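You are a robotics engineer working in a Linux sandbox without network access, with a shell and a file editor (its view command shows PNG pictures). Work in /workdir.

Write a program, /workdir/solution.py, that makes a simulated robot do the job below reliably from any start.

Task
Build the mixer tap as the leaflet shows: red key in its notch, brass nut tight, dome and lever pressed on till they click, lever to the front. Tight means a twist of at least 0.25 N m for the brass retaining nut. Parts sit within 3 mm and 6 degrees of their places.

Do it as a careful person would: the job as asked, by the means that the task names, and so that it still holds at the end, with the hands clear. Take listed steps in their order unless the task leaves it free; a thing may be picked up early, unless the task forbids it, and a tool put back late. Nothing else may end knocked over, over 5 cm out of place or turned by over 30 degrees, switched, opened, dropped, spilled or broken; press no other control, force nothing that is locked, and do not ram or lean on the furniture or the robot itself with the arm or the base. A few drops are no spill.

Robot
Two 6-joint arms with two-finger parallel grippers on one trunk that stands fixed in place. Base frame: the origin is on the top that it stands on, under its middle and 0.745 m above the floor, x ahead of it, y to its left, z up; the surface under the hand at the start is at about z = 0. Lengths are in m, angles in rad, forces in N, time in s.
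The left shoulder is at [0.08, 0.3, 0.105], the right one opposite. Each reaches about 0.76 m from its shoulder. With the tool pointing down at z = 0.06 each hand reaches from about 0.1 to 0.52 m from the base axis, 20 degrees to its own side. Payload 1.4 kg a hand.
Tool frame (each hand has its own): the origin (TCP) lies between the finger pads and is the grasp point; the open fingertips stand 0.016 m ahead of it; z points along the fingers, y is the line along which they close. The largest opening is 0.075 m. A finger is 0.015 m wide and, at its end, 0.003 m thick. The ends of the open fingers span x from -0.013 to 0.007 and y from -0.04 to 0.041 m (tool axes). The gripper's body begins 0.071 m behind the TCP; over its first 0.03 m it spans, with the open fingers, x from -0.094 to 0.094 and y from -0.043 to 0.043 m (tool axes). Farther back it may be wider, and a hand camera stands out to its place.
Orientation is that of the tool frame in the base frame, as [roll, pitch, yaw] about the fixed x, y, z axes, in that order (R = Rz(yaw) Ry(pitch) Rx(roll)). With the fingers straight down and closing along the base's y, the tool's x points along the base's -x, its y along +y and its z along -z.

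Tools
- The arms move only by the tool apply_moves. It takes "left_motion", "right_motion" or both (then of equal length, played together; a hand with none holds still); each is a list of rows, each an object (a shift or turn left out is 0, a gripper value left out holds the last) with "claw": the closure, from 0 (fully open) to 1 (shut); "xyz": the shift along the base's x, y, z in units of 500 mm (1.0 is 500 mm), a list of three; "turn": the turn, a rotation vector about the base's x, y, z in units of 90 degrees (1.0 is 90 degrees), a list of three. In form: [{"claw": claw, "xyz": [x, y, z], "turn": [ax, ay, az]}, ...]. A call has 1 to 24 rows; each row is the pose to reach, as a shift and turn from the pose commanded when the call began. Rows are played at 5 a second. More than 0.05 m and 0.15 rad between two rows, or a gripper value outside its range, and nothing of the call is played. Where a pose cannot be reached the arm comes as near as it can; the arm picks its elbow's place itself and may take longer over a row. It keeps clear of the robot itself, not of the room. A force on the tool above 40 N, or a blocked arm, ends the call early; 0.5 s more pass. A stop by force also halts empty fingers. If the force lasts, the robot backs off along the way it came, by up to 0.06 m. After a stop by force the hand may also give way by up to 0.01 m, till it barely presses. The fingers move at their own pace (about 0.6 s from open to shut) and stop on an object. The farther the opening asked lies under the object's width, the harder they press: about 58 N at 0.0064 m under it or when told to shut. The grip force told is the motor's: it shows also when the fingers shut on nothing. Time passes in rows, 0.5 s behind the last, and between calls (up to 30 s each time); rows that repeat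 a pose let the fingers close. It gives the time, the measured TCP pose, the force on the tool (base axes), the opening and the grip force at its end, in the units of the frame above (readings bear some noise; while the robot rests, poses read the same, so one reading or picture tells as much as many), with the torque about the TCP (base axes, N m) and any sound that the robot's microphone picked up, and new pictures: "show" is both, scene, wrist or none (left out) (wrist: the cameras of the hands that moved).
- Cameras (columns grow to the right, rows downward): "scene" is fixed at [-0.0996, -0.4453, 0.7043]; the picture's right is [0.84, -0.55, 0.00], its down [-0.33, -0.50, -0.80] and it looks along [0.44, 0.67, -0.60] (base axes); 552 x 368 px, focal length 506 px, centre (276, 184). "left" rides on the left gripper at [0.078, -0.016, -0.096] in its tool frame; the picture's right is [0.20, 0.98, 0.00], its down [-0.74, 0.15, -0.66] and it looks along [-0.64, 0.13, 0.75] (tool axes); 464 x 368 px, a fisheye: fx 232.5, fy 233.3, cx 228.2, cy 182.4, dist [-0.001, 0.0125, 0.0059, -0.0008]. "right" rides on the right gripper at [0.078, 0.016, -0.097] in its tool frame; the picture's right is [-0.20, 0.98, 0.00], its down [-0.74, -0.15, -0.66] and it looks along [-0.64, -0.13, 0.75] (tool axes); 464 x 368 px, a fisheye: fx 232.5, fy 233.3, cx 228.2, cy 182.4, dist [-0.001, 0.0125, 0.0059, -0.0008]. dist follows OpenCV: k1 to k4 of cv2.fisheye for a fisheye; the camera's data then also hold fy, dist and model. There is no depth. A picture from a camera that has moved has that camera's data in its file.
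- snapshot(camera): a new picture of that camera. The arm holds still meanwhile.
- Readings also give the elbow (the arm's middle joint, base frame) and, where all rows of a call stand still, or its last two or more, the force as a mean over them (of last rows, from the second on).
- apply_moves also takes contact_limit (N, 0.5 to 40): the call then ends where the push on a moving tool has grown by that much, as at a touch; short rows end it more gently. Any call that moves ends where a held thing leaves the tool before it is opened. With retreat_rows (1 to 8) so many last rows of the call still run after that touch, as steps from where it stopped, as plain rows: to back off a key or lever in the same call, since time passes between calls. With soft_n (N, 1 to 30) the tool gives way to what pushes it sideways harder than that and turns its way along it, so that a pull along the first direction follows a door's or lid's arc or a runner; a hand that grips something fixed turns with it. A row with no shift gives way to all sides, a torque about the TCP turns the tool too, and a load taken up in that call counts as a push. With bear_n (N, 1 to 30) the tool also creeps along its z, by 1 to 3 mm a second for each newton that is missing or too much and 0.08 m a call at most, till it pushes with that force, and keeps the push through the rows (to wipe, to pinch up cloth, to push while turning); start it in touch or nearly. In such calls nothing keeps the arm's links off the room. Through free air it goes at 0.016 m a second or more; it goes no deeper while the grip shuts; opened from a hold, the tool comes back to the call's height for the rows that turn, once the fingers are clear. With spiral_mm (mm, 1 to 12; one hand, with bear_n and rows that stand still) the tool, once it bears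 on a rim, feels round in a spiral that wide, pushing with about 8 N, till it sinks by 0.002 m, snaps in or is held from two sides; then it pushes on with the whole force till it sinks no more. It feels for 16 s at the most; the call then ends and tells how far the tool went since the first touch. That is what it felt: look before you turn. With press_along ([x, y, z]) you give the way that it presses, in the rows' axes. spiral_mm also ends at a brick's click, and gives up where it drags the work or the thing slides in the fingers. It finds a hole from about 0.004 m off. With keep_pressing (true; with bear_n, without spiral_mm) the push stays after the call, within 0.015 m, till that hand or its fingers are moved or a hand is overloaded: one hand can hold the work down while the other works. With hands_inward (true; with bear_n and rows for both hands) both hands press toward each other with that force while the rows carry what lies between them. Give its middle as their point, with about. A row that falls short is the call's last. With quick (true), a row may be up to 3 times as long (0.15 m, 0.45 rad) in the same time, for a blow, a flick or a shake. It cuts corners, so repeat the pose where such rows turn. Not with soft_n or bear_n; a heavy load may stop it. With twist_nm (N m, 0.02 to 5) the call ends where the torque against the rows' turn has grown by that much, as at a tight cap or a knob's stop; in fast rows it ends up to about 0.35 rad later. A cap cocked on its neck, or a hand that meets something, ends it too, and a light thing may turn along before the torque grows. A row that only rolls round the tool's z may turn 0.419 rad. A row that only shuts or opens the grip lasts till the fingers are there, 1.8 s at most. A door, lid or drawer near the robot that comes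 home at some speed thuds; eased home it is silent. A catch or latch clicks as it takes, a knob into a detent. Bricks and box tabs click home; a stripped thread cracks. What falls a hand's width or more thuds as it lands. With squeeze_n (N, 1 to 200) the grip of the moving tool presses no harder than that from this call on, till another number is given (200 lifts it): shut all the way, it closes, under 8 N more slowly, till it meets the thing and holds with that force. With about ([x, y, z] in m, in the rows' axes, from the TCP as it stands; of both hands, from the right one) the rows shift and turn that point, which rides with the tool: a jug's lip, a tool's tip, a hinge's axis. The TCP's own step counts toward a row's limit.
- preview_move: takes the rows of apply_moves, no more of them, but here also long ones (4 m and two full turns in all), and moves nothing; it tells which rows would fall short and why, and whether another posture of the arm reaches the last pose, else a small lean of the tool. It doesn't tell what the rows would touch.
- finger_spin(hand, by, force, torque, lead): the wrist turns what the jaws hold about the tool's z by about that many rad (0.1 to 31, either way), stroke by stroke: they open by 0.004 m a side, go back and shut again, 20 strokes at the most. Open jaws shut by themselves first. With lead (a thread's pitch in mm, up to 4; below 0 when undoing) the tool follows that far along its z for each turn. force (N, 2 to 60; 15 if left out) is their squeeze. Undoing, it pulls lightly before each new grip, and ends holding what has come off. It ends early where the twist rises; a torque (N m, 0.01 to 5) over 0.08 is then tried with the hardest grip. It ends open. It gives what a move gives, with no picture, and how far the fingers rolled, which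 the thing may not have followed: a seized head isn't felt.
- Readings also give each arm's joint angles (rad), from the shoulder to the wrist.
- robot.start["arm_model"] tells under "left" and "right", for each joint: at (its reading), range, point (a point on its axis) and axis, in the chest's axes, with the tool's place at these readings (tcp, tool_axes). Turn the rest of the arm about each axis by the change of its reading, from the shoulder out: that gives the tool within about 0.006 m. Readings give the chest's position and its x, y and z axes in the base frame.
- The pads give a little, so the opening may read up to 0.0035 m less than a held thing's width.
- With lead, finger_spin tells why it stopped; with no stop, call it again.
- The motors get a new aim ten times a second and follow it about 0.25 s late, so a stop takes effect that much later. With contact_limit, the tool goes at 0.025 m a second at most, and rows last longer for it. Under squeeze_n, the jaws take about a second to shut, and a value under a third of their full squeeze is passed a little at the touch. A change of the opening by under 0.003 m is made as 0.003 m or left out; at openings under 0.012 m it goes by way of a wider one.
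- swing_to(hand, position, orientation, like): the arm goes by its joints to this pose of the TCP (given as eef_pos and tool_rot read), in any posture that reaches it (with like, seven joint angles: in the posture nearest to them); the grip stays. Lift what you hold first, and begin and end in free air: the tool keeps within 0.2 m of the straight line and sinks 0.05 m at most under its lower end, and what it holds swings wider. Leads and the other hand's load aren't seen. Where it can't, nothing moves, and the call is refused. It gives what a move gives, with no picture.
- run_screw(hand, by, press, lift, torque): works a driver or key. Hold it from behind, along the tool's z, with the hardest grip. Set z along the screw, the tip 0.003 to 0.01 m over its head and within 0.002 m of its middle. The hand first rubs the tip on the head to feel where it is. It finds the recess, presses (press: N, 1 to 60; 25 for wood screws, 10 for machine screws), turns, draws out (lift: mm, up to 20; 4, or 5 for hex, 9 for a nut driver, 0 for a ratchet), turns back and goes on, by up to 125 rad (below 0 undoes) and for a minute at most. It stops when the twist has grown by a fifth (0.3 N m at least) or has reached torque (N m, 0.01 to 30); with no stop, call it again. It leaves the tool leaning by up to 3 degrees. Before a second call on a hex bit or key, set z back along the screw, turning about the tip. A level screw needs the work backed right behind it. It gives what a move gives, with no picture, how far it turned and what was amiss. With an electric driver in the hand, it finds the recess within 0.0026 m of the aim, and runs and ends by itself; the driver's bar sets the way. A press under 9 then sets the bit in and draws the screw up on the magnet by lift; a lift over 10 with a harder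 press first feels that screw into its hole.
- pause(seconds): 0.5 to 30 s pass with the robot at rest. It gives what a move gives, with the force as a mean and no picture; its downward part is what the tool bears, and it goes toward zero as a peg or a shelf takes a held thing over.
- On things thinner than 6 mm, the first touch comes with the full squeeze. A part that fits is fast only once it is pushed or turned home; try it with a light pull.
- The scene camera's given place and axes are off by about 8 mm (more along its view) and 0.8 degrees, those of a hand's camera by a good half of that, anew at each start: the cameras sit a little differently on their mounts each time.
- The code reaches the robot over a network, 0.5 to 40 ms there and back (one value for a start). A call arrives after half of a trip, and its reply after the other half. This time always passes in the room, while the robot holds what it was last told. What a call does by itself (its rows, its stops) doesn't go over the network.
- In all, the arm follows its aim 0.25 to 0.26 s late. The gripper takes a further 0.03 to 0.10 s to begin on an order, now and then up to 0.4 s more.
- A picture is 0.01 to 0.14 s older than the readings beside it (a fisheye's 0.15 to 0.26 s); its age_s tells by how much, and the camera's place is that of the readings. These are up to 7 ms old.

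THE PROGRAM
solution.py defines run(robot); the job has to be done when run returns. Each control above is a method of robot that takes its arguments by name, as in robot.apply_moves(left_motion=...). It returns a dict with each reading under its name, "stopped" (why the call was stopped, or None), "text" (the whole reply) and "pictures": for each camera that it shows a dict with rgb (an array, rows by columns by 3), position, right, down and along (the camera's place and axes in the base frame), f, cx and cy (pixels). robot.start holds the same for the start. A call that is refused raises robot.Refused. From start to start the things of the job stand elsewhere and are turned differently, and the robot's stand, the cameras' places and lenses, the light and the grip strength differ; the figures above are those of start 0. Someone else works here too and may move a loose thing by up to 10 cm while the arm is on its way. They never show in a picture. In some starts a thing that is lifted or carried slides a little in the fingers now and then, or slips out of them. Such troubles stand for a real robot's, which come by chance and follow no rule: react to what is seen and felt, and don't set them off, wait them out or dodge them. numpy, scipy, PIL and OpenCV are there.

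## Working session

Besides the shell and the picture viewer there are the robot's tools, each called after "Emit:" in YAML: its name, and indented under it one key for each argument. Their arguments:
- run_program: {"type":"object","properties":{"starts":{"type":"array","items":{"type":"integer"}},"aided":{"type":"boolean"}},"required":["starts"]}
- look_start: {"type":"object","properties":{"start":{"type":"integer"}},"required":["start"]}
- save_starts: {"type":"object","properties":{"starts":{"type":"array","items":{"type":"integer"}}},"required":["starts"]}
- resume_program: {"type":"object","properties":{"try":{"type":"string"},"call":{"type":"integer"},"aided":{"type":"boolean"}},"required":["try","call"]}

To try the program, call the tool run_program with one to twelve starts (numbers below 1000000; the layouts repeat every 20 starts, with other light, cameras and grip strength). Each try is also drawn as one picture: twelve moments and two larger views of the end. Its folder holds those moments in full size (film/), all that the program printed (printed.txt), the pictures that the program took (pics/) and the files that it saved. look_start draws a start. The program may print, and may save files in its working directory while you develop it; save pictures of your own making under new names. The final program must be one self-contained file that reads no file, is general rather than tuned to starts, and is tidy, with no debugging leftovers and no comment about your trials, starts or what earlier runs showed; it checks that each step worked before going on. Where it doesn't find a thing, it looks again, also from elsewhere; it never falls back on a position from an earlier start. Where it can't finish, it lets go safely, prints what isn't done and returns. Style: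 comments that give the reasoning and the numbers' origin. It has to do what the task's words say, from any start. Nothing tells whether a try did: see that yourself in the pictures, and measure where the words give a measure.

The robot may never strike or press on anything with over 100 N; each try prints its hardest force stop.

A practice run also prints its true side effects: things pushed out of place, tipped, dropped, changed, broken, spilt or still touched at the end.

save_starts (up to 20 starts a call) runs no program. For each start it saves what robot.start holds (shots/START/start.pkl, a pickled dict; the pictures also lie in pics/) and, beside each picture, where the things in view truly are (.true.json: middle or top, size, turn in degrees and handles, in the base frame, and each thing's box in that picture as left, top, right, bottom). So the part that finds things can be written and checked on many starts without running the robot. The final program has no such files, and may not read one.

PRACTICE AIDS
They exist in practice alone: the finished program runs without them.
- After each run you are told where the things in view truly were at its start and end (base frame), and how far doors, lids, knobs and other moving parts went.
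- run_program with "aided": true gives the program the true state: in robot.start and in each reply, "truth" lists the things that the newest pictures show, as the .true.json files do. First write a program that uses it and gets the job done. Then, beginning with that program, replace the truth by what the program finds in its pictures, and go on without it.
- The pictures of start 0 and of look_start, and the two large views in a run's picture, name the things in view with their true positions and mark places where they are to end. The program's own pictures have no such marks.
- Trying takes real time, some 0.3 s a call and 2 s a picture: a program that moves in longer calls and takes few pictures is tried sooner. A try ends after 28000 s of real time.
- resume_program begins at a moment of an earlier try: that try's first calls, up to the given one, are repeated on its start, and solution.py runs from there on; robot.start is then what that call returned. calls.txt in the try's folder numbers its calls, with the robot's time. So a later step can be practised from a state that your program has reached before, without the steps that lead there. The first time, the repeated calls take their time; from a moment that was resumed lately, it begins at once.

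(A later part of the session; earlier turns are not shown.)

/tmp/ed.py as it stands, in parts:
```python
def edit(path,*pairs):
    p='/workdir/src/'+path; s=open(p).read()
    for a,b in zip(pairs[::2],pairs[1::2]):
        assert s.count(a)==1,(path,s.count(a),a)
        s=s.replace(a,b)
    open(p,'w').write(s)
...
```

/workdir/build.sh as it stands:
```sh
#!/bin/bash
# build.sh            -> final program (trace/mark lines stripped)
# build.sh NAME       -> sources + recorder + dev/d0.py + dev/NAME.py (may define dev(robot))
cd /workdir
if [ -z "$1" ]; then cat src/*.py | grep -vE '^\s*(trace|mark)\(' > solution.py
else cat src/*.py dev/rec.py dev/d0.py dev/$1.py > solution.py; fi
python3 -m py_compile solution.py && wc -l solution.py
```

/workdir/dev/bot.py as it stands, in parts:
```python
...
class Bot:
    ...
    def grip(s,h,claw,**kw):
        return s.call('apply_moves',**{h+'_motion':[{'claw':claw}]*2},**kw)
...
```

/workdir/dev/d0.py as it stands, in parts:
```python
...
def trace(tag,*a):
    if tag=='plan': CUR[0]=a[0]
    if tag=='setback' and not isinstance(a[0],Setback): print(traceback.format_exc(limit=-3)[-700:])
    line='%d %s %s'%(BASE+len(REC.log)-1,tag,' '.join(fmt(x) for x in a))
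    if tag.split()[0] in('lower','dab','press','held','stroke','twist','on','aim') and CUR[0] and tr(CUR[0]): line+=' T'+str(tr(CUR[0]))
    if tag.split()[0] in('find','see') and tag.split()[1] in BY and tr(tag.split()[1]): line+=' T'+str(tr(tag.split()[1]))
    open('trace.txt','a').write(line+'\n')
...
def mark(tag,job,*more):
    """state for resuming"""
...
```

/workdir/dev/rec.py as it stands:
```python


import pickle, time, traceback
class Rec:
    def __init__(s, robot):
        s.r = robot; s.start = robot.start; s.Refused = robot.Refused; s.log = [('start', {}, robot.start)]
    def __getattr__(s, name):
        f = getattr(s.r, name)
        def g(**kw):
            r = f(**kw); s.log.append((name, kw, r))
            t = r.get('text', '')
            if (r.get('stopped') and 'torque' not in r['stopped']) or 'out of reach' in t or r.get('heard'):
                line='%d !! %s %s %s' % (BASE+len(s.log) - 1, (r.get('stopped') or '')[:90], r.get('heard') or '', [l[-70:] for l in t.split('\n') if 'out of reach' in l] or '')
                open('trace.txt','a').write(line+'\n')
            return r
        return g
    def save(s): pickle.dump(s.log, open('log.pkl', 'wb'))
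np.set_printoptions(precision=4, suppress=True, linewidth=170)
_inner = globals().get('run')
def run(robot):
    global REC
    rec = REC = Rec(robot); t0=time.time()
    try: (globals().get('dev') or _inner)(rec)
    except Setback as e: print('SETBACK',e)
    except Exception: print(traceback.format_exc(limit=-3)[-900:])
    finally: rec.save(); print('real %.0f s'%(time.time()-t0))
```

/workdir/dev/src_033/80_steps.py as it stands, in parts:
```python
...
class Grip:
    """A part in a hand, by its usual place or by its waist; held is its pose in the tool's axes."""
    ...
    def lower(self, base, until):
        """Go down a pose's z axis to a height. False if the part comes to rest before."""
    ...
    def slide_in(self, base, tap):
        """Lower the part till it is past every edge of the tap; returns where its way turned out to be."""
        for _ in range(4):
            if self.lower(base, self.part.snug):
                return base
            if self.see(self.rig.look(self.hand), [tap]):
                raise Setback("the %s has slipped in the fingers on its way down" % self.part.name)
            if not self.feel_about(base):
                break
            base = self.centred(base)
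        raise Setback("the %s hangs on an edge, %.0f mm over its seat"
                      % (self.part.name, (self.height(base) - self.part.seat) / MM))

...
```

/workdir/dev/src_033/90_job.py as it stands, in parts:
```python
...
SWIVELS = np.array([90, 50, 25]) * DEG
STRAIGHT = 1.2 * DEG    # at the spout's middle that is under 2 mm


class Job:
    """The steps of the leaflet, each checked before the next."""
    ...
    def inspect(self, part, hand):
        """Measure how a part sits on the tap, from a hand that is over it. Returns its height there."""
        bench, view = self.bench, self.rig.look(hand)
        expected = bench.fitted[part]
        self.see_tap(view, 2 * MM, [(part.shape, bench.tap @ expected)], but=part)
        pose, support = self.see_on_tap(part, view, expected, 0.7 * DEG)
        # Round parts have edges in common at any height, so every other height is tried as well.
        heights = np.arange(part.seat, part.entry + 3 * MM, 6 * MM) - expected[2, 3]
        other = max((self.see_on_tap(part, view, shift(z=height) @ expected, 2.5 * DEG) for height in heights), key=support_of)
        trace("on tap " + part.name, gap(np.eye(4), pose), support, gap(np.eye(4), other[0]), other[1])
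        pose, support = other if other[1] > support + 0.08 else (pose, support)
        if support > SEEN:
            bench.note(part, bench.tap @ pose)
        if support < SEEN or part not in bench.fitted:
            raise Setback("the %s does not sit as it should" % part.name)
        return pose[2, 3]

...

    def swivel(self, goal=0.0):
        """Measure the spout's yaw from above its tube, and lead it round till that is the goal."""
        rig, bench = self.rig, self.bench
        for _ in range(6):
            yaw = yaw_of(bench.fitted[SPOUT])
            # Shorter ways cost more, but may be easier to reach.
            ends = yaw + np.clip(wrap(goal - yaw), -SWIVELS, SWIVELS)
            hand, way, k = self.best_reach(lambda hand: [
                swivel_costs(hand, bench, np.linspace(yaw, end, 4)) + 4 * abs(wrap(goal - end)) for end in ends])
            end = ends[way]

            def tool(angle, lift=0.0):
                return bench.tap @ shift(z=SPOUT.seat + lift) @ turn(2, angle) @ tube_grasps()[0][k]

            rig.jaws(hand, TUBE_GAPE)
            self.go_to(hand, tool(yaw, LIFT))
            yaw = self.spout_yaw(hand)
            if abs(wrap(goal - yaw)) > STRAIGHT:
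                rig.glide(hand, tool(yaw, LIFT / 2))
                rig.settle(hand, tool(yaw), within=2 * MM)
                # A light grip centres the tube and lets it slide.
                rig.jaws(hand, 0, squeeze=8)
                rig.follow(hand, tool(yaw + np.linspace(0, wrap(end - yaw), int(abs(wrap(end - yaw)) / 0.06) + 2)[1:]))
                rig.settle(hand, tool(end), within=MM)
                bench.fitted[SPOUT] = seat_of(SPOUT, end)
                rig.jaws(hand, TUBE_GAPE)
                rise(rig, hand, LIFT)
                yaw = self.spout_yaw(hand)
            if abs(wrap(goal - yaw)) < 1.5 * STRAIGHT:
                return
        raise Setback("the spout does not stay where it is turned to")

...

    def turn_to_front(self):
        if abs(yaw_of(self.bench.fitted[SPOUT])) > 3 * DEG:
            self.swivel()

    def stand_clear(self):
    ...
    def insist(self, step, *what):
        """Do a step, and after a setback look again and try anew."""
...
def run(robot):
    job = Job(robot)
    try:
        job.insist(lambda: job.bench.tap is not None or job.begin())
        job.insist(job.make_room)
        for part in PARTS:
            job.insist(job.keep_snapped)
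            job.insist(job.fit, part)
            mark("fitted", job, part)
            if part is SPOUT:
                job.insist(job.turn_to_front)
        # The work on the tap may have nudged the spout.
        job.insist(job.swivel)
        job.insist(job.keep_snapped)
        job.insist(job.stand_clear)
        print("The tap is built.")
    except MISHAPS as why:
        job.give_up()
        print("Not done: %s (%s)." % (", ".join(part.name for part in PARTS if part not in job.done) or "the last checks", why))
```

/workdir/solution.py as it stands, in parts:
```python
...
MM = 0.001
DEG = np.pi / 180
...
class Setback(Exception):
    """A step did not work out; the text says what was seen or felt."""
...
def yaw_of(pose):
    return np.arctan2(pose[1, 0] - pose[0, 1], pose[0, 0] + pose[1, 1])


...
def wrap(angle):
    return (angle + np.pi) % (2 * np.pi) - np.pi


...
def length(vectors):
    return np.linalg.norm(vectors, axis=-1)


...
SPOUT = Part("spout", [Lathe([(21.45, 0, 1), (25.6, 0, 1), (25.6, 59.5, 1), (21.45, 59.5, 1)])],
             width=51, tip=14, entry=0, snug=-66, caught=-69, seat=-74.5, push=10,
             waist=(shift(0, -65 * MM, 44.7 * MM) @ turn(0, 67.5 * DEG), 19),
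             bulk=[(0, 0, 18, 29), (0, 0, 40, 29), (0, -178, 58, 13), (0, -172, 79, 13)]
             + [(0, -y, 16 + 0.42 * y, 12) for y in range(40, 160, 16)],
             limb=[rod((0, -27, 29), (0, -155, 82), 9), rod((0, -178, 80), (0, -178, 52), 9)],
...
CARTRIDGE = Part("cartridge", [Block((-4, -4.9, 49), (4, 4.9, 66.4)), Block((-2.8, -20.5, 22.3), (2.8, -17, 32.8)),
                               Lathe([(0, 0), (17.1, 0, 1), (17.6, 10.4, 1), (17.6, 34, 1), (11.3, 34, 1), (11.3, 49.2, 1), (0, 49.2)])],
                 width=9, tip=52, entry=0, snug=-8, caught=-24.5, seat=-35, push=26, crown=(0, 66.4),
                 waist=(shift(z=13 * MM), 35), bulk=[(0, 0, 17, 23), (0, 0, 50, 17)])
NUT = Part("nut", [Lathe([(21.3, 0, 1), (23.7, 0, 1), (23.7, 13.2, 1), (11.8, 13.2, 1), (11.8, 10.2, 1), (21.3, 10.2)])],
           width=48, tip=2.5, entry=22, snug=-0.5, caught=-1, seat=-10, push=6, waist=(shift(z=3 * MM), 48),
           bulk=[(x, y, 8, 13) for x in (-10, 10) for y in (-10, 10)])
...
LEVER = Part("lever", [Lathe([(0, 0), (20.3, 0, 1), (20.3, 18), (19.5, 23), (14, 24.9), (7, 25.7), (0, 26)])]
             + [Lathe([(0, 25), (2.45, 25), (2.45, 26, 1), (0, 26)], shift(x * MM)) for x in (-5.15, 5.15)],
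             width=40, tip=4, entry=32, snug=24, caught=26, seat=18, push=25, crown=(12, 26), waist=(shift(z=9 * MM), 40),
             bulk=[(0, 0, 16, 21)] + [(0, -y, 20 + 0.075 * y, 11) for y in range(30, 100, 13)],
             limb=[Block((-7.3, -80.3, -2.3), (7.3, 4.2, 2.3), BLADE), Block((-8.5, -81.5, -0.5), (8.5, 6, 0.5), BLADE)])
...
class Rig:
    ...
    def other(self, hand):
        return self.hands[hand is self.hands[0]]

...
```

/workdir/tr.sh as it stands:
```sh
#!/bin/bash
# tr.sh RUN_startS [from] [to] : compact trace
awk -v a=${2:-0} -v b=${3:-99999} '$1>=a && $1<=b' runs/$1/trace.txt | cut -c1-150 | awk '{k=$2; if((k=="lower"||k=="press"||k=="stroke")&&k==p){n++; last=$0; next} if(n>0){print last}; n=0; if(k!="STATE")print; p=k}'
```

```bash
cd /workdir && cat > /tmp/e.py <<'E'
exec(open('/workdir/dev/ed.py').read())
edit('80_steps.py','''        for _ in range(4):
            if self.lower(base, self.part.snug):''','''        for _ in range(7):
            if self.lower(base, self.part.snug):''')
edit('90_job.py',
'''        pose, support = other if other[1] > support + 0.08 else (pose, support)
''','''        if other[1] > support + 0.08 and abs(other[0][2, 3] - pose[2, 3]) > 2 * MM:
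            pose, support = other
''',
'''STRAIGHT = 1.2 * DEG    # at the spout's middle that is under 2 mm
''','''STRAIGHT = 1.8 * DEG    # at the spout's middle that is 2.5 mm
''',
'''    def swivel(self, goal=0.0):
        """Measure the spout's yaw from above its tube, and lead it round till that is the goal."""''',
'''    def swivel(self, goal=0.0, within=0.6 * STRAIGHT):
        """Measure the spout's yaw from above its tube, and lead it round to the goal unless it is within so much of it."""''',
'''            if abs(wrap(goal - yaw)) > STRAIGHT:''','''            if abs(wrap(goal - yaw)) > within:''',
'''            if abs(wrap(goal - yaw)) < 1.5 * STRAIGHT:''','''            if abs(wrap(goal - yaw)) <= max(within, STRAIGHT):''',
'''    def turn_to_front(self):
        if abs(yaw_of(self.bench.fitted[SPOUT])) > 3 * DEG:
            self.swivel()
''','''    def turn_to_front(self, last):
        """Point the spout to the front as far as is due after the last part that was fitted."""
        # Swivelling under the dome can pop that loose. So the spout is set true
        # before the dome goes on, and at the end only if it has been moved since.
        if last is NUT or last is SPOUT and abs(yaw_of(self.bench.fitted[SPOUT])) > 3 * DEG:
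            self.swivel()
        elif last is LEVER:
            self.swivel(within=STRAIGHT)
''',
'''            job.insist(job.keep_snapped)
            job.insist(job.fit, part)
            mark("fitted", job, part)
            if part is SPOUT:
                job.insist(job.turn_to_front)
        # The work on the tap may have nudged the spout.
        job.insist(job.swivel)
        job.insist(job.keep_snapped)
''','''            job.insist(job.fit, part)
            mark("fitted", job, part)
            job.insist(job.turn_to_front, part)
            job.insist(job.keep_snapped)
''')
E
python3 /tmp/e.py && cat > dev/faults.py <<'E'
"""inject faults to exercise the recovery paths; the kind is picked from the tap's place"""
def dev(robot):
    st={'todo':None}
    real_press,real_above,real_screw,real_room=Grip.press,Job.press_from_above,Job.screw_down,Job.make_room
    def room(job):
        if st['todo'] is None:
            k=KIND(job.bench.tap[:2,3]); st['todo']=list(FAULTS[k]); print('faults',st['todo'])
        return real_room(job)
    def due(f):
        if f in st['todo']: st['todo'].remove(f); trace('FAULT',f); return True
    def press(grip,base,most):
        if most!=33 and due('weak '+grip.part.name): most=3 if grip.part is not CARTRIDGE else 9
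        if most==33 and due('noclick '+grip.part.name): most=0
        return real_press(grip,base,most)
    def screw(job):
        rig=job.rig
        if due('cocked'):
            follow,torque=rig.follow,rig.torque; n=[0]
            def f(hand,tools,**o):
                r=follow(hand,tools,**o)
                if 'twist_nm' in o:
                    n[0]+=1
                    if n[0]==3: rig.torque=lambda h:np.array([0,0,.6]); return False
                return r
            rig.follow=f
            try: return real_screw(job)
            finally: rig.follow,rig.torque=follow,torque
        if due('abort nut'):
            follow=rig.follow; n=[0]
            def f(hand,tools,**o):
                r=follow(hand,tools,**o)
                if 'twist_nm' in o:
                    n[0]+=1
                    if n[0]==5: raise Setback('abort on purpose')
                return r
            rig.follow=f
            try: return real_screw(job)
            finally: rig.follow=follow
        return real_screw(job)
    Grip.press,Job.screw_down,Job.make_room=press,screw,room
    _inner(robot)
FAULTS=[['weak cartridge','weak dome','weak lever'],['cocked','weak dome','noclick dome'],['abort nut','weak lever','noclick lever']]
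TAPS=[((0.282,-0.167),0),((0.323,0.041),1),((0.277,0.183),2),((0.335,-0.018),0),((0.36,0.171),1),((0.367,0.14),2)]
def KIND(p):
    T=[t for t in REC.log[0][2].get('truth',[]) if 'granite' in t['name']]
    c=np.array(T[0]['centre'][:2]) if T else p
    return min(TAPS,key=lambda e:length(np.array(e[0])-c))[1]
E
./build.sh faults
```

```text
2694 solution.py
```

Emit:
run_program:
  starts: [44,45,49,50,51,53]
  aided: true

```text
start 44: the program ran to its end; ended at 1135 s after 683 calls; force stops 0; side effects: none; picture: runs/035_start44/film.png
truly, at the start (base frame, m): granite offcut with the tap body middle [0.282, -0.167, 0.078], turned 127.0 degrees; swivel spout middle [0.421, 0.133, 0.037], turned -175.0 degrees; tap cartridge middle [0.391, -0.394, 0.043], turned -91.0 degrees; brass retaining nut middle [0.409, -0.471, 0.016], turned -155.0 degrees; chrome dome middle [0.292, -0.483, 0.023], turned -91.0 degrees; tap lever middle [0.282, -0.393, 0.025], turned -91.0 degrees
truly, at the end (base frame, m): granite offcut with the tap body middle [0.283, -0.167, 0.078], turned 127.0 degrees; swivel spout middle [0.313, -0.146, 0.113], turned 126.0 degrees; tap cartridge middle [0.249, -0.194, 0.143], turned 127.0 degrees; chrome dome middle [0.247, -0.195, 0.144], turned -52.0 degrees; tap lever middle [0.28, -0.171, 0.177], turned 126.0 degrees; tap kit board middle [0.325, -0.183, 0.032], turned -91.0 degrees; mixer tap leaflet middle [0.608, -0.251, 0.133], turned -90.0 degrees
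faults ['weak cartridge', 'weak dome', 'weak lever']
Setback: stopped in row 6 (right hand): the held thing left the tool
Setback: the cartridge sticks, 16 mm over its seat
Setback: stopped in row 3 (right hand): the held thing left the tool
The tap is built.
real 1569 s

start 45: the program ran to its end; ended at 1212 s after 769 calls; force stops 0; side effects: none; picture: runs/035_start45/film.png
truly, at the start (base frame, m): granite offcut with the tap body middle [0.323, 0.041, 0.078], turned -2.0 degrees; swivel spout middle [0.455, 0.331, 0.036], turned 79.0 degrees; tap cartridge middle [0.448, -0.11, 0.043], turned -119.0 degrees; brass retaining nut middle [0.455, -0.24, 0.016], turned -90.0 degrees; chrome dome middle [0.349, -0.222, 0.023], turned -25.0 degrees; tap lever middle [0.344, -0.15, 0.025], turned -90.0 degrees; tap kit board middle [0.385, 0.06, 0.032], turned -90.0 degrees; mixer tap leaflet middle [0.643, 0.06, 0.133], turned -90.0 degrees
truly, at the end (base frame, m): granite offcut with the tap body middle [0.324, 0.042, 0.078], turned -3.0 degrees; swivel spout middle [0.322, 0.005, 0.113], turned -3.0 degrees; chrome dome middle [0.326, 0.087, 0.144], turned 17.0 degrees; tap lever middle [0.322, 0.046, 0.177], turned -6.0 degrees
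faults ['cocked', 'weak dome', 'noclick dome']
Setback: the cartridge is not where it was
Setback: the nut binds on its thread
Setback: the dome does not go home
Setback: the lever has slipped in the fingers on its way down
The tap is built.
real 2081 s

start 49: the program ran to its end; ended at 2068 s after 1100 calls; force stops 0; side effects: none; picture: runs/035_start49/film.png
truly, at the start (base frame, m): granite offcut with the tap body middle [0.277, 0.183, 0.078], turned 106.0 degrees; swivel spout middle [0.376, 0.501, 0.037], turned -170.0 degrees; tap cartridge middle [0.442, 0.015, 0.043], turned 70.0 degrees; brass retaining nut middle [0.411, -0.069, 0.016], turned 135.0 degrees; chrome dome middle [0.305, -0.09, 0.023], turned -90.0 degrees; tap lever middle [0.287, -0.017, 0.025], turned -80.0 degrees; tap kit board middle [0.335, 0.21, 0.032], turned -90.0 degrees; mixer tap leaflet middle [0.595, 0.17, 0.133], turned -90.0 degrees
truly, at the end (base frame, m): granite offcut with the tap body middle [0.278, 0.183, 0.078], turned 107.0 degrees; swivel spout middle [0.313, 0.195, 0.113], turned 108.0 degrees; tap cartridge middle [0.237, 0.171, 0.143], turned 105.0 degrees; chrome dome middle [0.235, 0.17, 0.144], turned -58.0 degrees; tap lever middle [0.41, 0.416, 0.025], turned 121.0 degrees; tap kit board middle [0.335, 0.21, 0.032], turned -90.0 degrees
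faults ['abort nut', 'weak lever', 'noclick lever']
Setback: abort on purpose
Setback: the tap is not where it was
Setback: the lever is not where it was
Setback: the lever has slipped in the fingers on its way down
Setback: the lever does not go home
Setback: the lever hangs on an edge, 9 mm over its seat
Setback: the lever hangs on an edge, 8 mm over its seat
Setback: the lever has slipped in the fingers on its way down
Setback: the lever has slipped in the fingers on its way down
Not done: lever (the lever has slipped in the fingers on its way down).
real 2960 s

start 50: the program ran to its end; ended at 1190 s after 751 calls; force stops 0; side effects: none; picture: runs/035_start50/film.png
truly, at the start (base frame, m): granite offcut with the tap body middle [0.335, -0.018, 0.078], turned 166.0 degrees; swivel spout middle [0.367, 0.243, 0.043], turned 60.0 degrees; tap cartridge middle [0.321, -0.167, 0.045], turned 6.0 degrees; brass retaining nut middle [0.453, -0.326, 0.016], turned -18.0 degrees; chrome dome middle [0.339, -0.346, 0.023], turned -90.0 degrees; tap lever middle [0.388, -0.227, 0.025], turned 88.0 degrees; tap kit board middle [0.368, -0.046, 0.032], turned -90.0 degrees; mixer tap leaflet middle [0.657, 0.006, 0.133], turned -90.0 degrees; busbar comb middle [0.181, 0.295, -0.267], turned -90.0 degrees; neutral bar middle [0.18, -0.255, -0.263], turned -90.0 degrees
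truly, at the end (base frame, m): granite offcut with the tap body middle [0.335, -0.018, 0.078], turned 166.0 degrees; swivel spout middle [0.345, 0.018, 0.113], turned 166.0 degrees; chrome dome middle [0.325, -0.061, 0.144], turned -59.0 degrees; tap lever middle [0.334, -0.021, 0.177], turned 167.0 degrees
faults ['weak cartridge', 'weak dome', 'weak lever']
Setback: the spout has slipped in the fingers on its way down
Setback: stopped in row 4 (right hand): the held thing left the tool
Setback: the cartridge sticks, 16 mm over its seat
Setback: the nut is not where it was
The tap is built.
real 1658 s

start 51: the program ran to its end; ended at 953 s after 649 calls; force stops 0; side effects: none; picture: runs/035_start51/film.png
truly, at the start (base frame, m): granite offcut with the tap body middle [0.36, 0.171, 0.078], turned -90.0 degrees; swivel spout middle [0.371, 0.429, 0.037], turned 27.0 degrees; tap cartridge middle [0.495, 0.051, 0.043], turned 54.0 degrees; brass retaining nut middle [0.447, -0.13, 0.016], turned -90.0 degrees; chrome dome middle [0.347, -0.129, 0.023], turned -90.0 degrees; tap lever middle [0.337, -0.039, 0.025], turned -90.0 degrees; tap kit board middle [0.38, 0.171, 0.032], turned -90.0 degrees; mixer tap leaflet middle [0.65, 0.158, 0.133], turned -89.0 degrees
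truly, at the end (base frame, m): granite offcut with the tap body middle [0.36, 0.171, 0.078], turned -90.0 degrees; swivel spout middle [0.323, 0.171, 0.113], turned -90.0 degrees; chrome dome middle [0.405, 0.171, 0.144], turned -91.0 degrees; tap lever middle [0.364, 0.169, 0.177], turned -88.0 degrees; tap kit board middle [0.38, 0.171, 0.032], turned -90.0 degrees
faults ['cocked', 'weak dome', 'noclick dome']
Setback: the nut binds on its thread
Setback: the dome does not go home
The tap is built.
real 1466 s

start 53: the program ran to its end; ended at 906 s after 578 calls; force stops 0; side effects: none; picture: runs/035_start53/film.png
truly, at the start (base frame, m): granite offcut with the tap body middle [0.367, 0.14, 0.078], turned -168.0 degrees; swivel spout middle [0.317, 0.454, 0.037], turned -83.0 degrees; tap cartridge middle [0.467, -0.014, 0.043], turned -171.0 degrees; brass retaining nut middle [0.419, -0.154, 0.016], turned -92.0 degrees; chrome dome middle [0.326, -0.13, 0.023], turned -114.0 degrees; tap lever middle [0.312, -0.06, 0.025], turned -92.0 degrees; tap kit board middle [0.36, 0.148, 0.032], turned -92.0 degrees; mixer tap leaflet middle [0.658, 0.179, 0.133], turned -90.0 degrees
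truly, at the end (base frame, m): granite offcut with the tap body middle [0.367, 0.139, 0.078], turned -168.0 degrees; swivel spout middle [0.362, 0.175, 0.113], turned -170.0 degrees; chrome dome middle [0.376, 0.095, 0.144], turned -80.0 degrees; tap lever middle [0.368, 0.135, 0.177], turned -168.0 degrees; tap kit board middle [0.36, 0.148, 0.032], turned -92.0 degrees
faults ['abort nut', 'weak lever', 'noclick lever']
Setback: the nut is not where it was
Setback: abort on purpose
Setback: the lever does not go home
The tap is built.
real 1290 s
```

```bash
cd /workdir; ./build.sh >/dev/null; n=$(grep -n "plan lever" runs/035_start49/trace.txt | head -1 | cut -d: -f2 | cut -d' ' -f1); grep -n "plan lever" runs/035_start49/trace.txt; ./tr.sh 035_start49 440 1100 | grep -vE "find [a-k,m-z]|^[0-9]+ tap" | awk '{if($2=="dab"){d++; if(d>3)next} else d=0; print}' | cut -c1-135 | head -150
```

```text
205:409 plan lever right 4.50 12.00 False False
216:437 plan lever left 3.53 28.00 True False
278:553 plan lever left 8.20 145.00 True True
287:610 plan lever left 8.75 165.00 True True
310:697 plan lever left 4.28 28.00 True False
376:832 plan lever right 10.60 44.00 True False
502:1014 plan lever left 8.21 32.00 True False
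443 see lever [-2.7 -1.7 0.9 0 0 -0.4] 0.43 T([0.242, -0.098, 0.025], 30.0, 0, 0.009)
445 see lever [2.8 -2.3 -0.8 0 0 -0.6] 0.41 T([0.242, -0.098, 0.025], 30.0, 0, 0.009)
448 see lever [0.8 -1.7 -4.3 0 0 0.2] 0.36 T([0.242, -0.098, 0.025], 30.0, 0, 0.009)
452 held [1.7 0.3 -1.4 -0.2 -4.9 -0.4] 0.46 T([0.241, -0.096, 0.066], 29.0, 1, 0.049)
454 held [0.2 0.1 0.1 0.1 3.9 0.3] 0.39 T([0.274, 0.177, 0.224], 105.0, 4, 0.204)
454 see tap [1.2 1.8 0.7 -0.2 0.4 0.1] 0.54
458 held [2 -0.1 2.1 0.1 -1 0.4] 0.40 T([0.276, 0.184, 0.207], 106.0, 2, 0.19)
458 see tap [-0.2 -0 -0.2 0 0.1 -0] 0.54
461 held [0.8 -0 -0.3 -0 -0.3 0.2] 0.40 T([0.278, 0.184, 0.202], 106.0, 2, 0.184)
461 see tap [-0.6 0.2 0.1 -0.1 -0.1 -0.2] 0.53
464 lower [0 0.9 34.1 0.1 -0.1 -0.2] [0.7 0.8 -1] T([0.277, 0.185, 0.199], 106.0, 3, 0.181)
470 lower [-0.4 -0.2 24.1 -0.5 0.5 -0] [-0.7 1.2 5.7] T([0.278, 0.185, 0.19], 106.0, 2, 0.172)
471 held [0.9 0 -0.8 -0 -0.4 0.1] 0.39 T([0.278, 0.185, 0.19], 106.0, 2, 0.172)
472 dab [0.6 -0 24.4 -0.1 -0.3 0.2] [-0.3 -0.3 6.8] [-0.25 -0.75] T([0.278, 0.184, 0.189], 106.0, 3, 0.17)
473 dab [-0.3 -0.9 24.2 0.2 0.2 0.2] [-0.5 0.2 6.5] [-0.5 -1] T([0.279, 0.184, 0.189], 106.0, 4, 0.17)
474 dab [-0.9 0.1 24.3 0 0.3 -0.4] [0.5 0.4 6.7] [0.75 1.75] T([0.279, 0.184, 0.189], 106.0, 3, 0.17)
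498 FAULT weak lever
499 press [-6.4 -34 13.7 -5.8 -0.6 3.1] [-0.1 -0.7 0] 0.00 T([0.313, 0.188, 0.166], 109.0, 22, 0.128)
501 press [-4.2 -37.4 12.7 -0.2 -0.3 0.2] [-1.7 -1 1.3] 2.50 T([0.317, 0.19, 0.163], 105.0, 24, 0.123)
505 see tap [0 -0 -0.5 -0.1 -0.2 0.2] 0.72
505 on tap lever [-0.1 0.5 -2.1 0.2 -0.1 1.4] 0.29 [0.2 0.1 7.4 8.5 -1.1 1.5] 0.29 T([0.441, 0.089, 0.021], -10.0, 177, 0.002)
508 see tap [-0.4 0.6 -1.8 -1.1 -0.3 -0.5] 0.28
508 setback the tap is not where it was
553 find lever [434.2 45 40.8 -177.9 15.4 -2.3] 0.60 1.00 T([0.441, 0.089, 0.021], -10.0, 177, 0.002)
553 plan lever left 8.20 145.00 True True
556 see lever [7.5 3.7 -4.3 -1.6 2.9 0.2] 0.40 T([0.441, 0.089, 0.021], -10.0, 177, 0.002)
560 see lever [-3.2 -1.4 4.4 0.3 2.8 0] 0.30 T([0.441, 0.089, 0.021], -10.0, 177, 0.002)
564 see lever [-1 -1.4 1.6 1.1 1.8 1.7] 0.28 T([0.441, 0.089, 0.021], -10.0, 177, 0.002)
564 setback the lever is not where it was
597 find lever [434.3 45.1 40.1 -177.4 14.3 -3] 0.61 1.00 T([0.441, 0.089, 0.021], -10.0, 177, 0.002)
610 find lever [434.7 44.2 42.4 -176.4 13.2 -1.4] 0.53 1.00 T([0.441, 0.089, 0.021], -10.0, 177, 0.002)
610 plan lever left 8.75 165.00 True True
613 see lever [7.3 3.4 -11.7 1.7 0.2 0.8] 0.47 T([0.441, 0.089, 0.021], -10.0, 177, 0.002)
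616 see lever [-0.5 -0.2 3.9 -0.8 3.4 -0.5] 0.40 T([0.441, 0.089, 0.021], -10.0, 177, 0.002)
618 see lever [-4 1.9 0.1 -1 -5.2 -2.5] 0.44 T([0.441, 0.089, 0.021], -10.0, 177, 0.002)
625 held [2 -0.1 2.2 -0 -4.6 -0.7] 0.40 T([0.438, 0.094, 0.054], -13.0, 173, 0.031)
625 meet 6.72 inf
627 held [-1.7 -0.1 1.5 0.1 -0.1 0.3] 0.42 T([0.307, -0.036, 0.301], 49.0, 71, 0.251)
630 see lever [-2.4 2.2 -6.3 2.5 -0.1 1.7] 0.56 T([0.306, -0.036, 0.3], 49.0, 71, 0.25)
633 see lever [-0.2 -0.8 0.9 -0.3 0.5 0.5] 0.51 T([0.306, -0.036, 0.3], 48.0, 71, 0.25)
635 see lever [1.4 -0.1 -0.4 -1.8 -2.2 -3.4] 0.52 T([0.306, -0.036, 0.3], 48.0, 71, 0.25)
642 held [0.2 -1 -0.3 0.1 -0 0.8] 0.47 T([0.304, -0.037, 0.296], 48.0, 71, 0.246)
644 held [-0.7 0.1 1.3 -0.1 0.5 -0.2] 0.55 T([0.315, -0.079, 0.073], 62.0, 2, 0.055)
646 lower [-0.3 -0.3 7.4 -0 0.2 -0.2] [0 0.3 -0.8] T([0.314, -0.079, 0.032], 61.0, 1, 0.015)
651 lower [0.1 -0.1 -0.2 -0.1 -0 0.1] [0.1 0.1 4.4] T([0.314, -0.078, 0.025], 61.0, 1, 0.008)
684 find lever [279.5 -59.1 10.1 0 0 60.6] 0.45 1.00 T([0.314, -0.078, 0.025], 61.0, 0, 0.009)
697 find lever [278.8 -58.9 11.2 0 0 60.8] 0.49 1.00 T([0.314, -0.078, 0.025], 61.0, 0, 0.009)
697 plan lever left 4.28 28.00 True False
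700 see lever [-5.6 2.1 2.7 0 0 0.1] 0.43 T([0.314, -0.078, 0.025], 61.0, 0, 0.009)
704 see lever [2.2 -0.7 -2.1 0 0 -0.6] 0.38 T([0.314, -0.078, 0.025], 61.0, 0, 0.009)
709 see lever [2.7 -0.4 -1.6 0 0 -0.6] 0.37 T([0.314, -0.078, 0.025], 61.0, 0, 0.009)
713 held [2.1 0.2 1.1 -0.1 -0.5 -0.3] 0.44 T([0.312, -0.074, 0.065], 60.0, 2, 0.047)
715 held [1.4 0.5 -0.9 0.1 1.5 -0] 0.37 T([0.275, 0.179, 0.227], 107.0, 1, 0.211)
715 see tap [4.3 0.9 -2.5 0.1 0.2 -0.5] 0.55
719 held [0.6 0.2 -0.7 0.1 0.7 0.3] 0.42 T([0.28, 0.184, 0.205], 107.0, 1, 0.189)
719 see tap [-0.4 -0.1 0.1 -0 -0.1 -0.3] 0.52
723 held [0.3 0.1 -0.6 0.1 0.8 0.3] 0.42 T([0.281, 0.183, 0.199], 107.0, 1, 0.181)
723 see tap [0 -0.2 0.1 0 0 0] 0.52
724 lower [0.1 0.3 35.1 0.2 0.2 -0.2] [0.4 -0.4 0.4] T([0.281, 0.183, 0.197], 107.0, 2, 0.179)
727 lower [0.6 -0.4 31.5 -0.5 0.3 0.1] [-1.7 0.3 4.4] T([0.281, 0.184, 0.194], 107.0, 3, 0.176)
728 held [-2.6 -0.1 1.3 0.4 5.1 0.6] 0.43 T([0.281, 0.184, 0.194], 107.0, 3, 0.176)
728 setback the lever has slipped in the fingers on its way down
748 held [-1.3 0.3 0.8 0.2 1.4 0.1] 0.46 T([0.275, 0.183, 0.223], 108.0, 7, 0.2)
748 see tap [3.2 -0.1 -0.9 -0.1 0.1 -0.6] 0.55
752 held [-0.3 0.3 0.8 0.1 -0.6 0] 0.49 T([0.276, 0.183, 0.21], 108.0, 8, 0.185)
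752 see tap [-1.1 0.2 -0.7 0.1 -0.6 0.1] 0.53
756 held [-0.6 0.2 0.9 0.1 -0.4 -0.1] 0.49 T([0.274, 0.184, 0.202], 108.0, 8, 0.178)
756 see tap [-0.7 -0.5 -0.3 0 -0 -0.3] 0.51
759 lower [0.2 -0.3 35.6 0 -0 0] [1 -2.6 1.9] T([0.272, 0.182, 0.202], 108.0, 8, 0.178)
763 lower [0.5 -0.1 23.9 0.1 -0.1 0.1] [-1.6 -1.3 0.7] T([0.272, 0.182, 0.19], 108.0, 8, 0.166)
764 press [0.2 0.3 23.9 0.1 -0 -0] [0.1 0.5 3.2] 0.00 T([0.272, 0.182, 0.19], 108.0, 8, 0.166)
776 press [0.3 -0.5 19.4 -0.1 -0 -0.1] [-2.5 2.7 25.4] 17.50 T([0.272, 0.182, 0.189], 107.0, 7, 0.165)
780 see tap [2 1.1 0 -0.2 0.3 0] 0.57
780 on tap lever [-0.5 0.4 19.7 -0.6 -0.3 -0.6] 0.41 [-0.5 0.5 19.8 -1.1 -1.7 0] 0.42 T([0.275, 0.18, 0.177], 105.0, 5, 0.156)
783 see tap [-0.3 0.3 0.5 -0.5 0.2 -0.1] 0.40
786 see tap [-0.7 -2.5 0.4 0.3 0 0.9] 0.40
789 lower [0.8 0.8 23.9 0.2 -0.4 0.1] [0.8 -0.3 0.3] T([0.275, 0.18, 0.177], 105.0, 5, 0.156)
794 lower [-1.3 -0.5 16.4 -0.5 0.7 0] [-3 2.4 1.7] T([0.274, 0.18, 0.178], 105.0, 0, 0.162)
794 FAULT noclick lever
795 press [-0.9 -0.9 16.3 -0.2 0.3 0.1] [-4.1 0.9 2.8] 0.00 T([0.274, 0.18, 0.178], 105.0, 0, 0.162)
797 press [-0.5 -0.5 16.4 -0 0.1 -0.1] [-2.2 0.8 3.9] 0.00 T([0.275, 0.18, 0.178], 105.0, 0, 0.162)
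801 see tap [-0.1 -0.1 -0 0.2 -0.1 -0.3] 0.47
801 on tap lever [-0 0.5 19.3 -1.1 0.8 -0.4] 0.37 [-0.4 0.6 19.6 -1.3 4.7 -1.1] 0.44 T([0.274, 0.18, 0.178], 105.0, 0, 0.162)
801 setback the lever does not go home
832 find lever [235.7 169 162.3 0.1 0.5 106.2] 0.50 1.00 T([0.274, 0.18, 0.178], 105.0, 0, 0.162)
832 plan lever right 10.60 44.00 True False
836 see lever [9.4 10.8 -6.9 -0 -0 -1.2] 0.53 T([0.274, 0.18, 0.178], 105.0, 0, 0.162)
839 see lever [4.2 0.3 2.4 -0 -0 -0.7] 0.37 T([0.274, 0.18, 0.178], 105.0, 0, 0.162)
844 see lever [-0.8 -2.9 2.2 0 0 1.1] 0.31 T([0.274, 0.18, 0.178], 105.0, 0, 0.162)
849 held [0.6 0 -0.3 -0.1 7.4 0] 0.45 T([0.275, 0.173, 0.224], 105.0, 2, 0.206)
851 held [0.1 0.1 -0.2 -0 0.9 -0] 0.31 T([0.267, 0.17, 0.215], 106.0, 6, 0.193)
851 see tap [-1.4 1.5 3.9 0.4 -0.2 0.3] 0.58
857 held [-0.1 0.1 -0 -0.1 0.1 -0] 0.31 T([0.262, 0.172, 0.215], 107.0, 8, 0.191)
857 see tap [-0.2 -0.1 -0.4 0.1 -0 -0.1] 0.62
862 held [0.1 0 -0.1 -0.1 0 -0] 0.35 T([0.261, 0.171, 0.206], 107.0, 8, 0.182)
862 see tap [0.6 -1.8 -0 -0.2 0.3 -0.2] 0.61
865 lower [-0.2 -0.7 35.4 -0.2 -0.2 0] [-0.4 2.3 0.4] T([0.263, 0.17, 0.203], 107.0, 8, 0.179)
871 lower [0.3 -2.1 27.1 -0.6 -0.6 -0.3] [-1.2 -6 -2.8] T([0.264, 0.17, 0.196], 107.0, 8, 0.171)
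872 held [0.1 0 -0.2 -0.1 0 -0] 0.34 T([0.264, 0.17, 0.196], 107.0, 8, 0.171)
873 dab [-0.3 1.3 27.1 0.5 0.4 0.1] [1.2 2.4 2.2] [-0.25 0.25] T([0.262, 0.169, 0.195], 107.0, 7, 0.172)
874 dab [0.2 0.4 27.1 -0 -0.5 0.2] [0.1 2.5 2.1] [-0.25 -0.25] T([0.262, 0.17, 0.195], 107.0, 8, 0.171)
875 dab [0.3 -0 27.1 0.1 0.1 -0] [-0.3 -2.4 -1] [-0.25 -1] T([0.263, 0.17, 0.195], 107.0, 7, 0.172)
912 setback the lever hangs on an edge, 9 mm over its seat
929 held [1.4 -0 -0.4 -0.1 -0.9 0] 0.38 T([0.264, 0.171, 0.223], 107.0, 7, 0.199)
929 see tap [-0.8 0.1 -0.2 0.2 -0.3 -0.1] 0.59
931 held [0.6 -0 -0.7 -0.1 0 -0] 0.39 T([0.264, 0.173, 0.212], 107.0, 7, 0.189)
931 see tap [0.2 -0.4 0 0.1 -0.1 -0.1] 0.62
937 held [0.2 -0 -0.3 -0.1 0 -0] 0.39 T([0.264, 0.172, 0.205], 107.0, 7, 0.182)
937 see tap [1.2 -0.5 0.3 -0 0 -0.1] 0.61
942 lower [0.9 -0.3 36.3 0 -0.1 0.1] [-0.3 -0.1 -0.3] T([0.265, 0.173, 0.205], 107.0, 7, 0.182)
946 lower [0.8 -0.4 26.1 -0.5 -0.7 0] [-0.3 -3.2 -3.3] T([0.266, 0.173, 0.196], 107.0, 8, 0.172)
947 held [-0.2 0 0.1 -0.1 -0.1 -0] 0.40 T([0.266, 0.173, 0.196], 107.0, 8, 0.172)
948 dab [0.2 1.1 26.2 0.3 0.2 0.4] [1.2 6.9 3.2] [-0.25 0.5] T([0.265, 0.172, 0.195], 107.0, 7, 0.172)
949 dab [-1.3 0.2 25.9 -0 0.2 0] [-0.1 1.6 2.6] [-0.5 0] T([0.265, 0.171, 0.195], 107.0, 7, 0.172)
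950 dab [-0.8 -0.9 26.2 0 0 -0.2] [0.5 1.6 0.8] [-0.25 -0.5] T([0.265, 0.172, 0.195], 107.0, 7, 0.172)
987 setback the lever hangs on an edge, 8 mm over its seat
1004 held [-1.2 0 -1.8 0 -1.1 -0.1] 0.38 T([0.305, -0.093, 0.083], 94.0, 7, 0.061)
1006 lower [0.4 0 8.2 0.1 -0.1 0.3] [-1.2 0.2 1.5] T([0.308, -0.092, 0.037], 94.0, 7, 0.016)
1011 lower [2 -2.8 0.9 -0.7 -0.6 -0.1] [-1.4 -1.6 1.1] T([0.311, -0.09, 0.03], 95.0, 7, 0.008)
1014 plan lever left 8.21 32.00 True False
1020 see lever [-10.6 -5.5 0.7 0 0 3.8] 0.45 T([0.313, -0.09, 0.025], 94.0, 0, 0.009)
1023 see lever [-0.5 0.1 0.7 0 0 -0] 0.48 T([0.313, -0.09, 0.025], 94.0, 0, 0.009)
1025 see lever [0.1 0.3 -0 0 0 -0.2] 0.51 T([0.313, -0.09, 0.025], 94.0, 0, 0.009)
1030 held [3.1 0.1 1.1 -0.1 -3.5 -0.1] 0.51 T([0.311, -0.088, 0.068], 93.0, 1, 0.051)
1032 held [0.1 0 0 0.3 4.7 0.7] 0.45 T([0.277, 0.179, 0.23], 106.0, 3, 0.211)
1032 see tap [4 0.4 -4.8 -0.5 0.4 -0.2] 0.55
1036 held [1.8 -0 1.8 0.2 -0.7 0.4] 0.42 T([0.279, 0.184, 0.207], 106.0, 1, 0.191)
1036 see tap [-0.4 -0.6 0.1 -0.1 -0 -0.2] 0.54
1038 held [0.5 -0.1 -0.1 -0.1 -0.9 -0.1] 0.41 T([0.28, 0.184, 0.203], 107.0, 1, 0.187)
1038 see tap [0.3 0.7 -0.1 0 0.2 0.2] 0.54
1042 lower [0.3 0.7 34.7 0.3 -0.1 0] [0 -1.7 1.2] T([0.28, 0.184, 0.199], 107.0, 2, 0.182)
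1047 lower [-0.4 0.2 26.2 -0.4 0.5 -0] [-1.3 1.8 3.1] T([0.281, 0.185, 0.191], 107.0, 1, 0.174)
1048 held [-1.9 0 -2.5 -0.2 1.3 -0.3] 0.46 T([0.281, 0.185, 0.191], 107.0, 1, 0.174)
1048 setback the lever has slipped in the fingers on its way down
1068 held [-0.9 0.2 -1 0.3 2.5 0.4] 0.42 T([0.277, 0.184, 0.22], 107.0, 1, 0.204)
1068 see tap [2.9 0.2 -2.2 -0.1 -0.1 -0.6] 0.54
1071 held [-0.7 0.3 -0.3 0.2 1.2 0.3] 0.37 T([0.279, 0.184, 0.208], 107.0, 3, 0.189)
1071 see tap [0.3 0 -0 0.1 -0 -0.2] 0.51
1074 held [-1.3 0.2 0.6 0.3 2.2 0.2] 0.37 T([0.279, 0.184, 0.2], 107.0, 4, 0.18)
1074 see tap [-0.5 0 -0.3 0 -0 -0] 0.48
1080 lower [-0 -0.2 34.2 -0.2 -0.2 0.2] [-1.1 -0.1 0.4] T([0.276, 0.183, 0.198], 107.0, 6, 0.176)
1083 lower [-0.4 0.2 32.6 -0.2 1.1 -0.2] [-1.3 1.1 3] T([0.276, 0.183, 0.197], 107.0, 6, 0.174)
1084 held [2.6 0.5 -1.2 -0.1 -4.8 -0.3] 0.45 T([0.276, 0.183, 0.197], 107.0, 6, 0.174)
1084 setback the lever has slipped in the fingers on its way down
1089 held [-2.2 -0 -0.4 0.2 4.8 0.3] 0.37 T([0.406, 0.41, 0.077], 122.0, 1, 0.06)
1091 lower [0.9 -0.4 7 0.2 -0.2 0] [0.2 -0.2 -0.3] T([0.406, 0.414, 0.036], 121.0, 6, 0.014)
```

```bash
cd /workdir; wc -l src/*.py; diff -r src dev/src_033; cat build.sh
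```

```text
    10 src/00_head.py
   172 src/10_math.py
   327 src/20_view.py
   106 src/30_parts.py
   186 src/40_calib.py
   217 src/50_rig.py
    85 src/60_survey.py
   378 src/65_find.py
   197 src/70_plan.py
    85 src/75_rescue.py
   147 src/80_steps.py
   649 src/90_job.py
  2559 total
diff -r src/80_steps.py dev/src_033/80_steps.py
118c118
<         for _ in range(7):
---
>         for _ in range(4):
diff -r src/90_job.py dev/src_033/90_job.py
9c9
< STRAIGHT = 1.8 * DEG    # at the spout's middle that is 2.5 mm
---
> STRAIGHT = 1.2 * DEG    # at the spout's middle that is under 2 mm
152,153c152
<         if other[1] > support + 0.08 and abs(other[0][2, 3] - pose[2, 3]) > 2 * MM:
<             pose, support = other
---
>         pose, support = other if other[1] > support + 0.08 else (pose, support)
402,403c401,402
<     def swivel(self, goal=0.0, within=0.6 * STRAIGHT):
<         """Measure the spout's yaw from above its tube, and lead it round to the goal unless it is within so much of it."""
---
>     def swivel(self, goal=0.0):
>         """Measure the spout's yaw from above its tube, and lead it round till that is the goal."""
419c418
<             if abs(wrap(goal - yaw)) > within:
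---
>             if abs(wrap(goal - yaw)) > STRAIGHT:
430c429
<             if abs(wrap(goal - yaw)) <= max(within, STRAIGHT):
---
>             if abs(wrap(goal - yaw)) < 1.5 * STRAIGHT:
553,557c552,553
<     def turn_to_front(self, last):
<         """Point the spout to the front as far as is due after the last part that was fitted."""
<         # Swivelling under the dome can pop that loose. So the spout is set true
<         # before the dome goes on, and at the end only if it has been moved since.
<         if last is NUT or last is SPOUT and abs(yaw_of(self.bench.fitted[SPOUT])) > 3 * DEG:
---
>     def turn_to_front(self):
>         if abs(yaw_of(self.bench.fitted[SPOUT])) > 3 * DEG:
559,560d554
<         elif last is LEVER:
<             self.swivel(within=STRAIGHT)
640a635
>             job.insist(job.keep_snapped)
643,644c638,642
<             job.insist(job.turn_to_front, part)
<             job.insist(job.keep_snapped)
---
>             if part is SPOUT:
>                 job.insist(job.turn_to_front)
>         # The work on the tap may have nudged the spout.
>         job.insist(job.swivel)
>         job.insist(job.keep_snapped)
#!/bin/bash
# build.sh            -> final program (trace/mark lines stripped)
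# build.sh NAME       -> sources + recorder + dev/d0.py + dev/NAME.py (may define dev(robot))
cd /workdir
if [ -z "$1" ]; then cat src/*.py | grep -vE '^\s*(trace|mark)\(' > solution.py
else cat src/*.py dev/rec.py dev/d0.py dev/$1.py > solution.py; fi
python3 -m py_compile solution.py && wc -l solution.py
```

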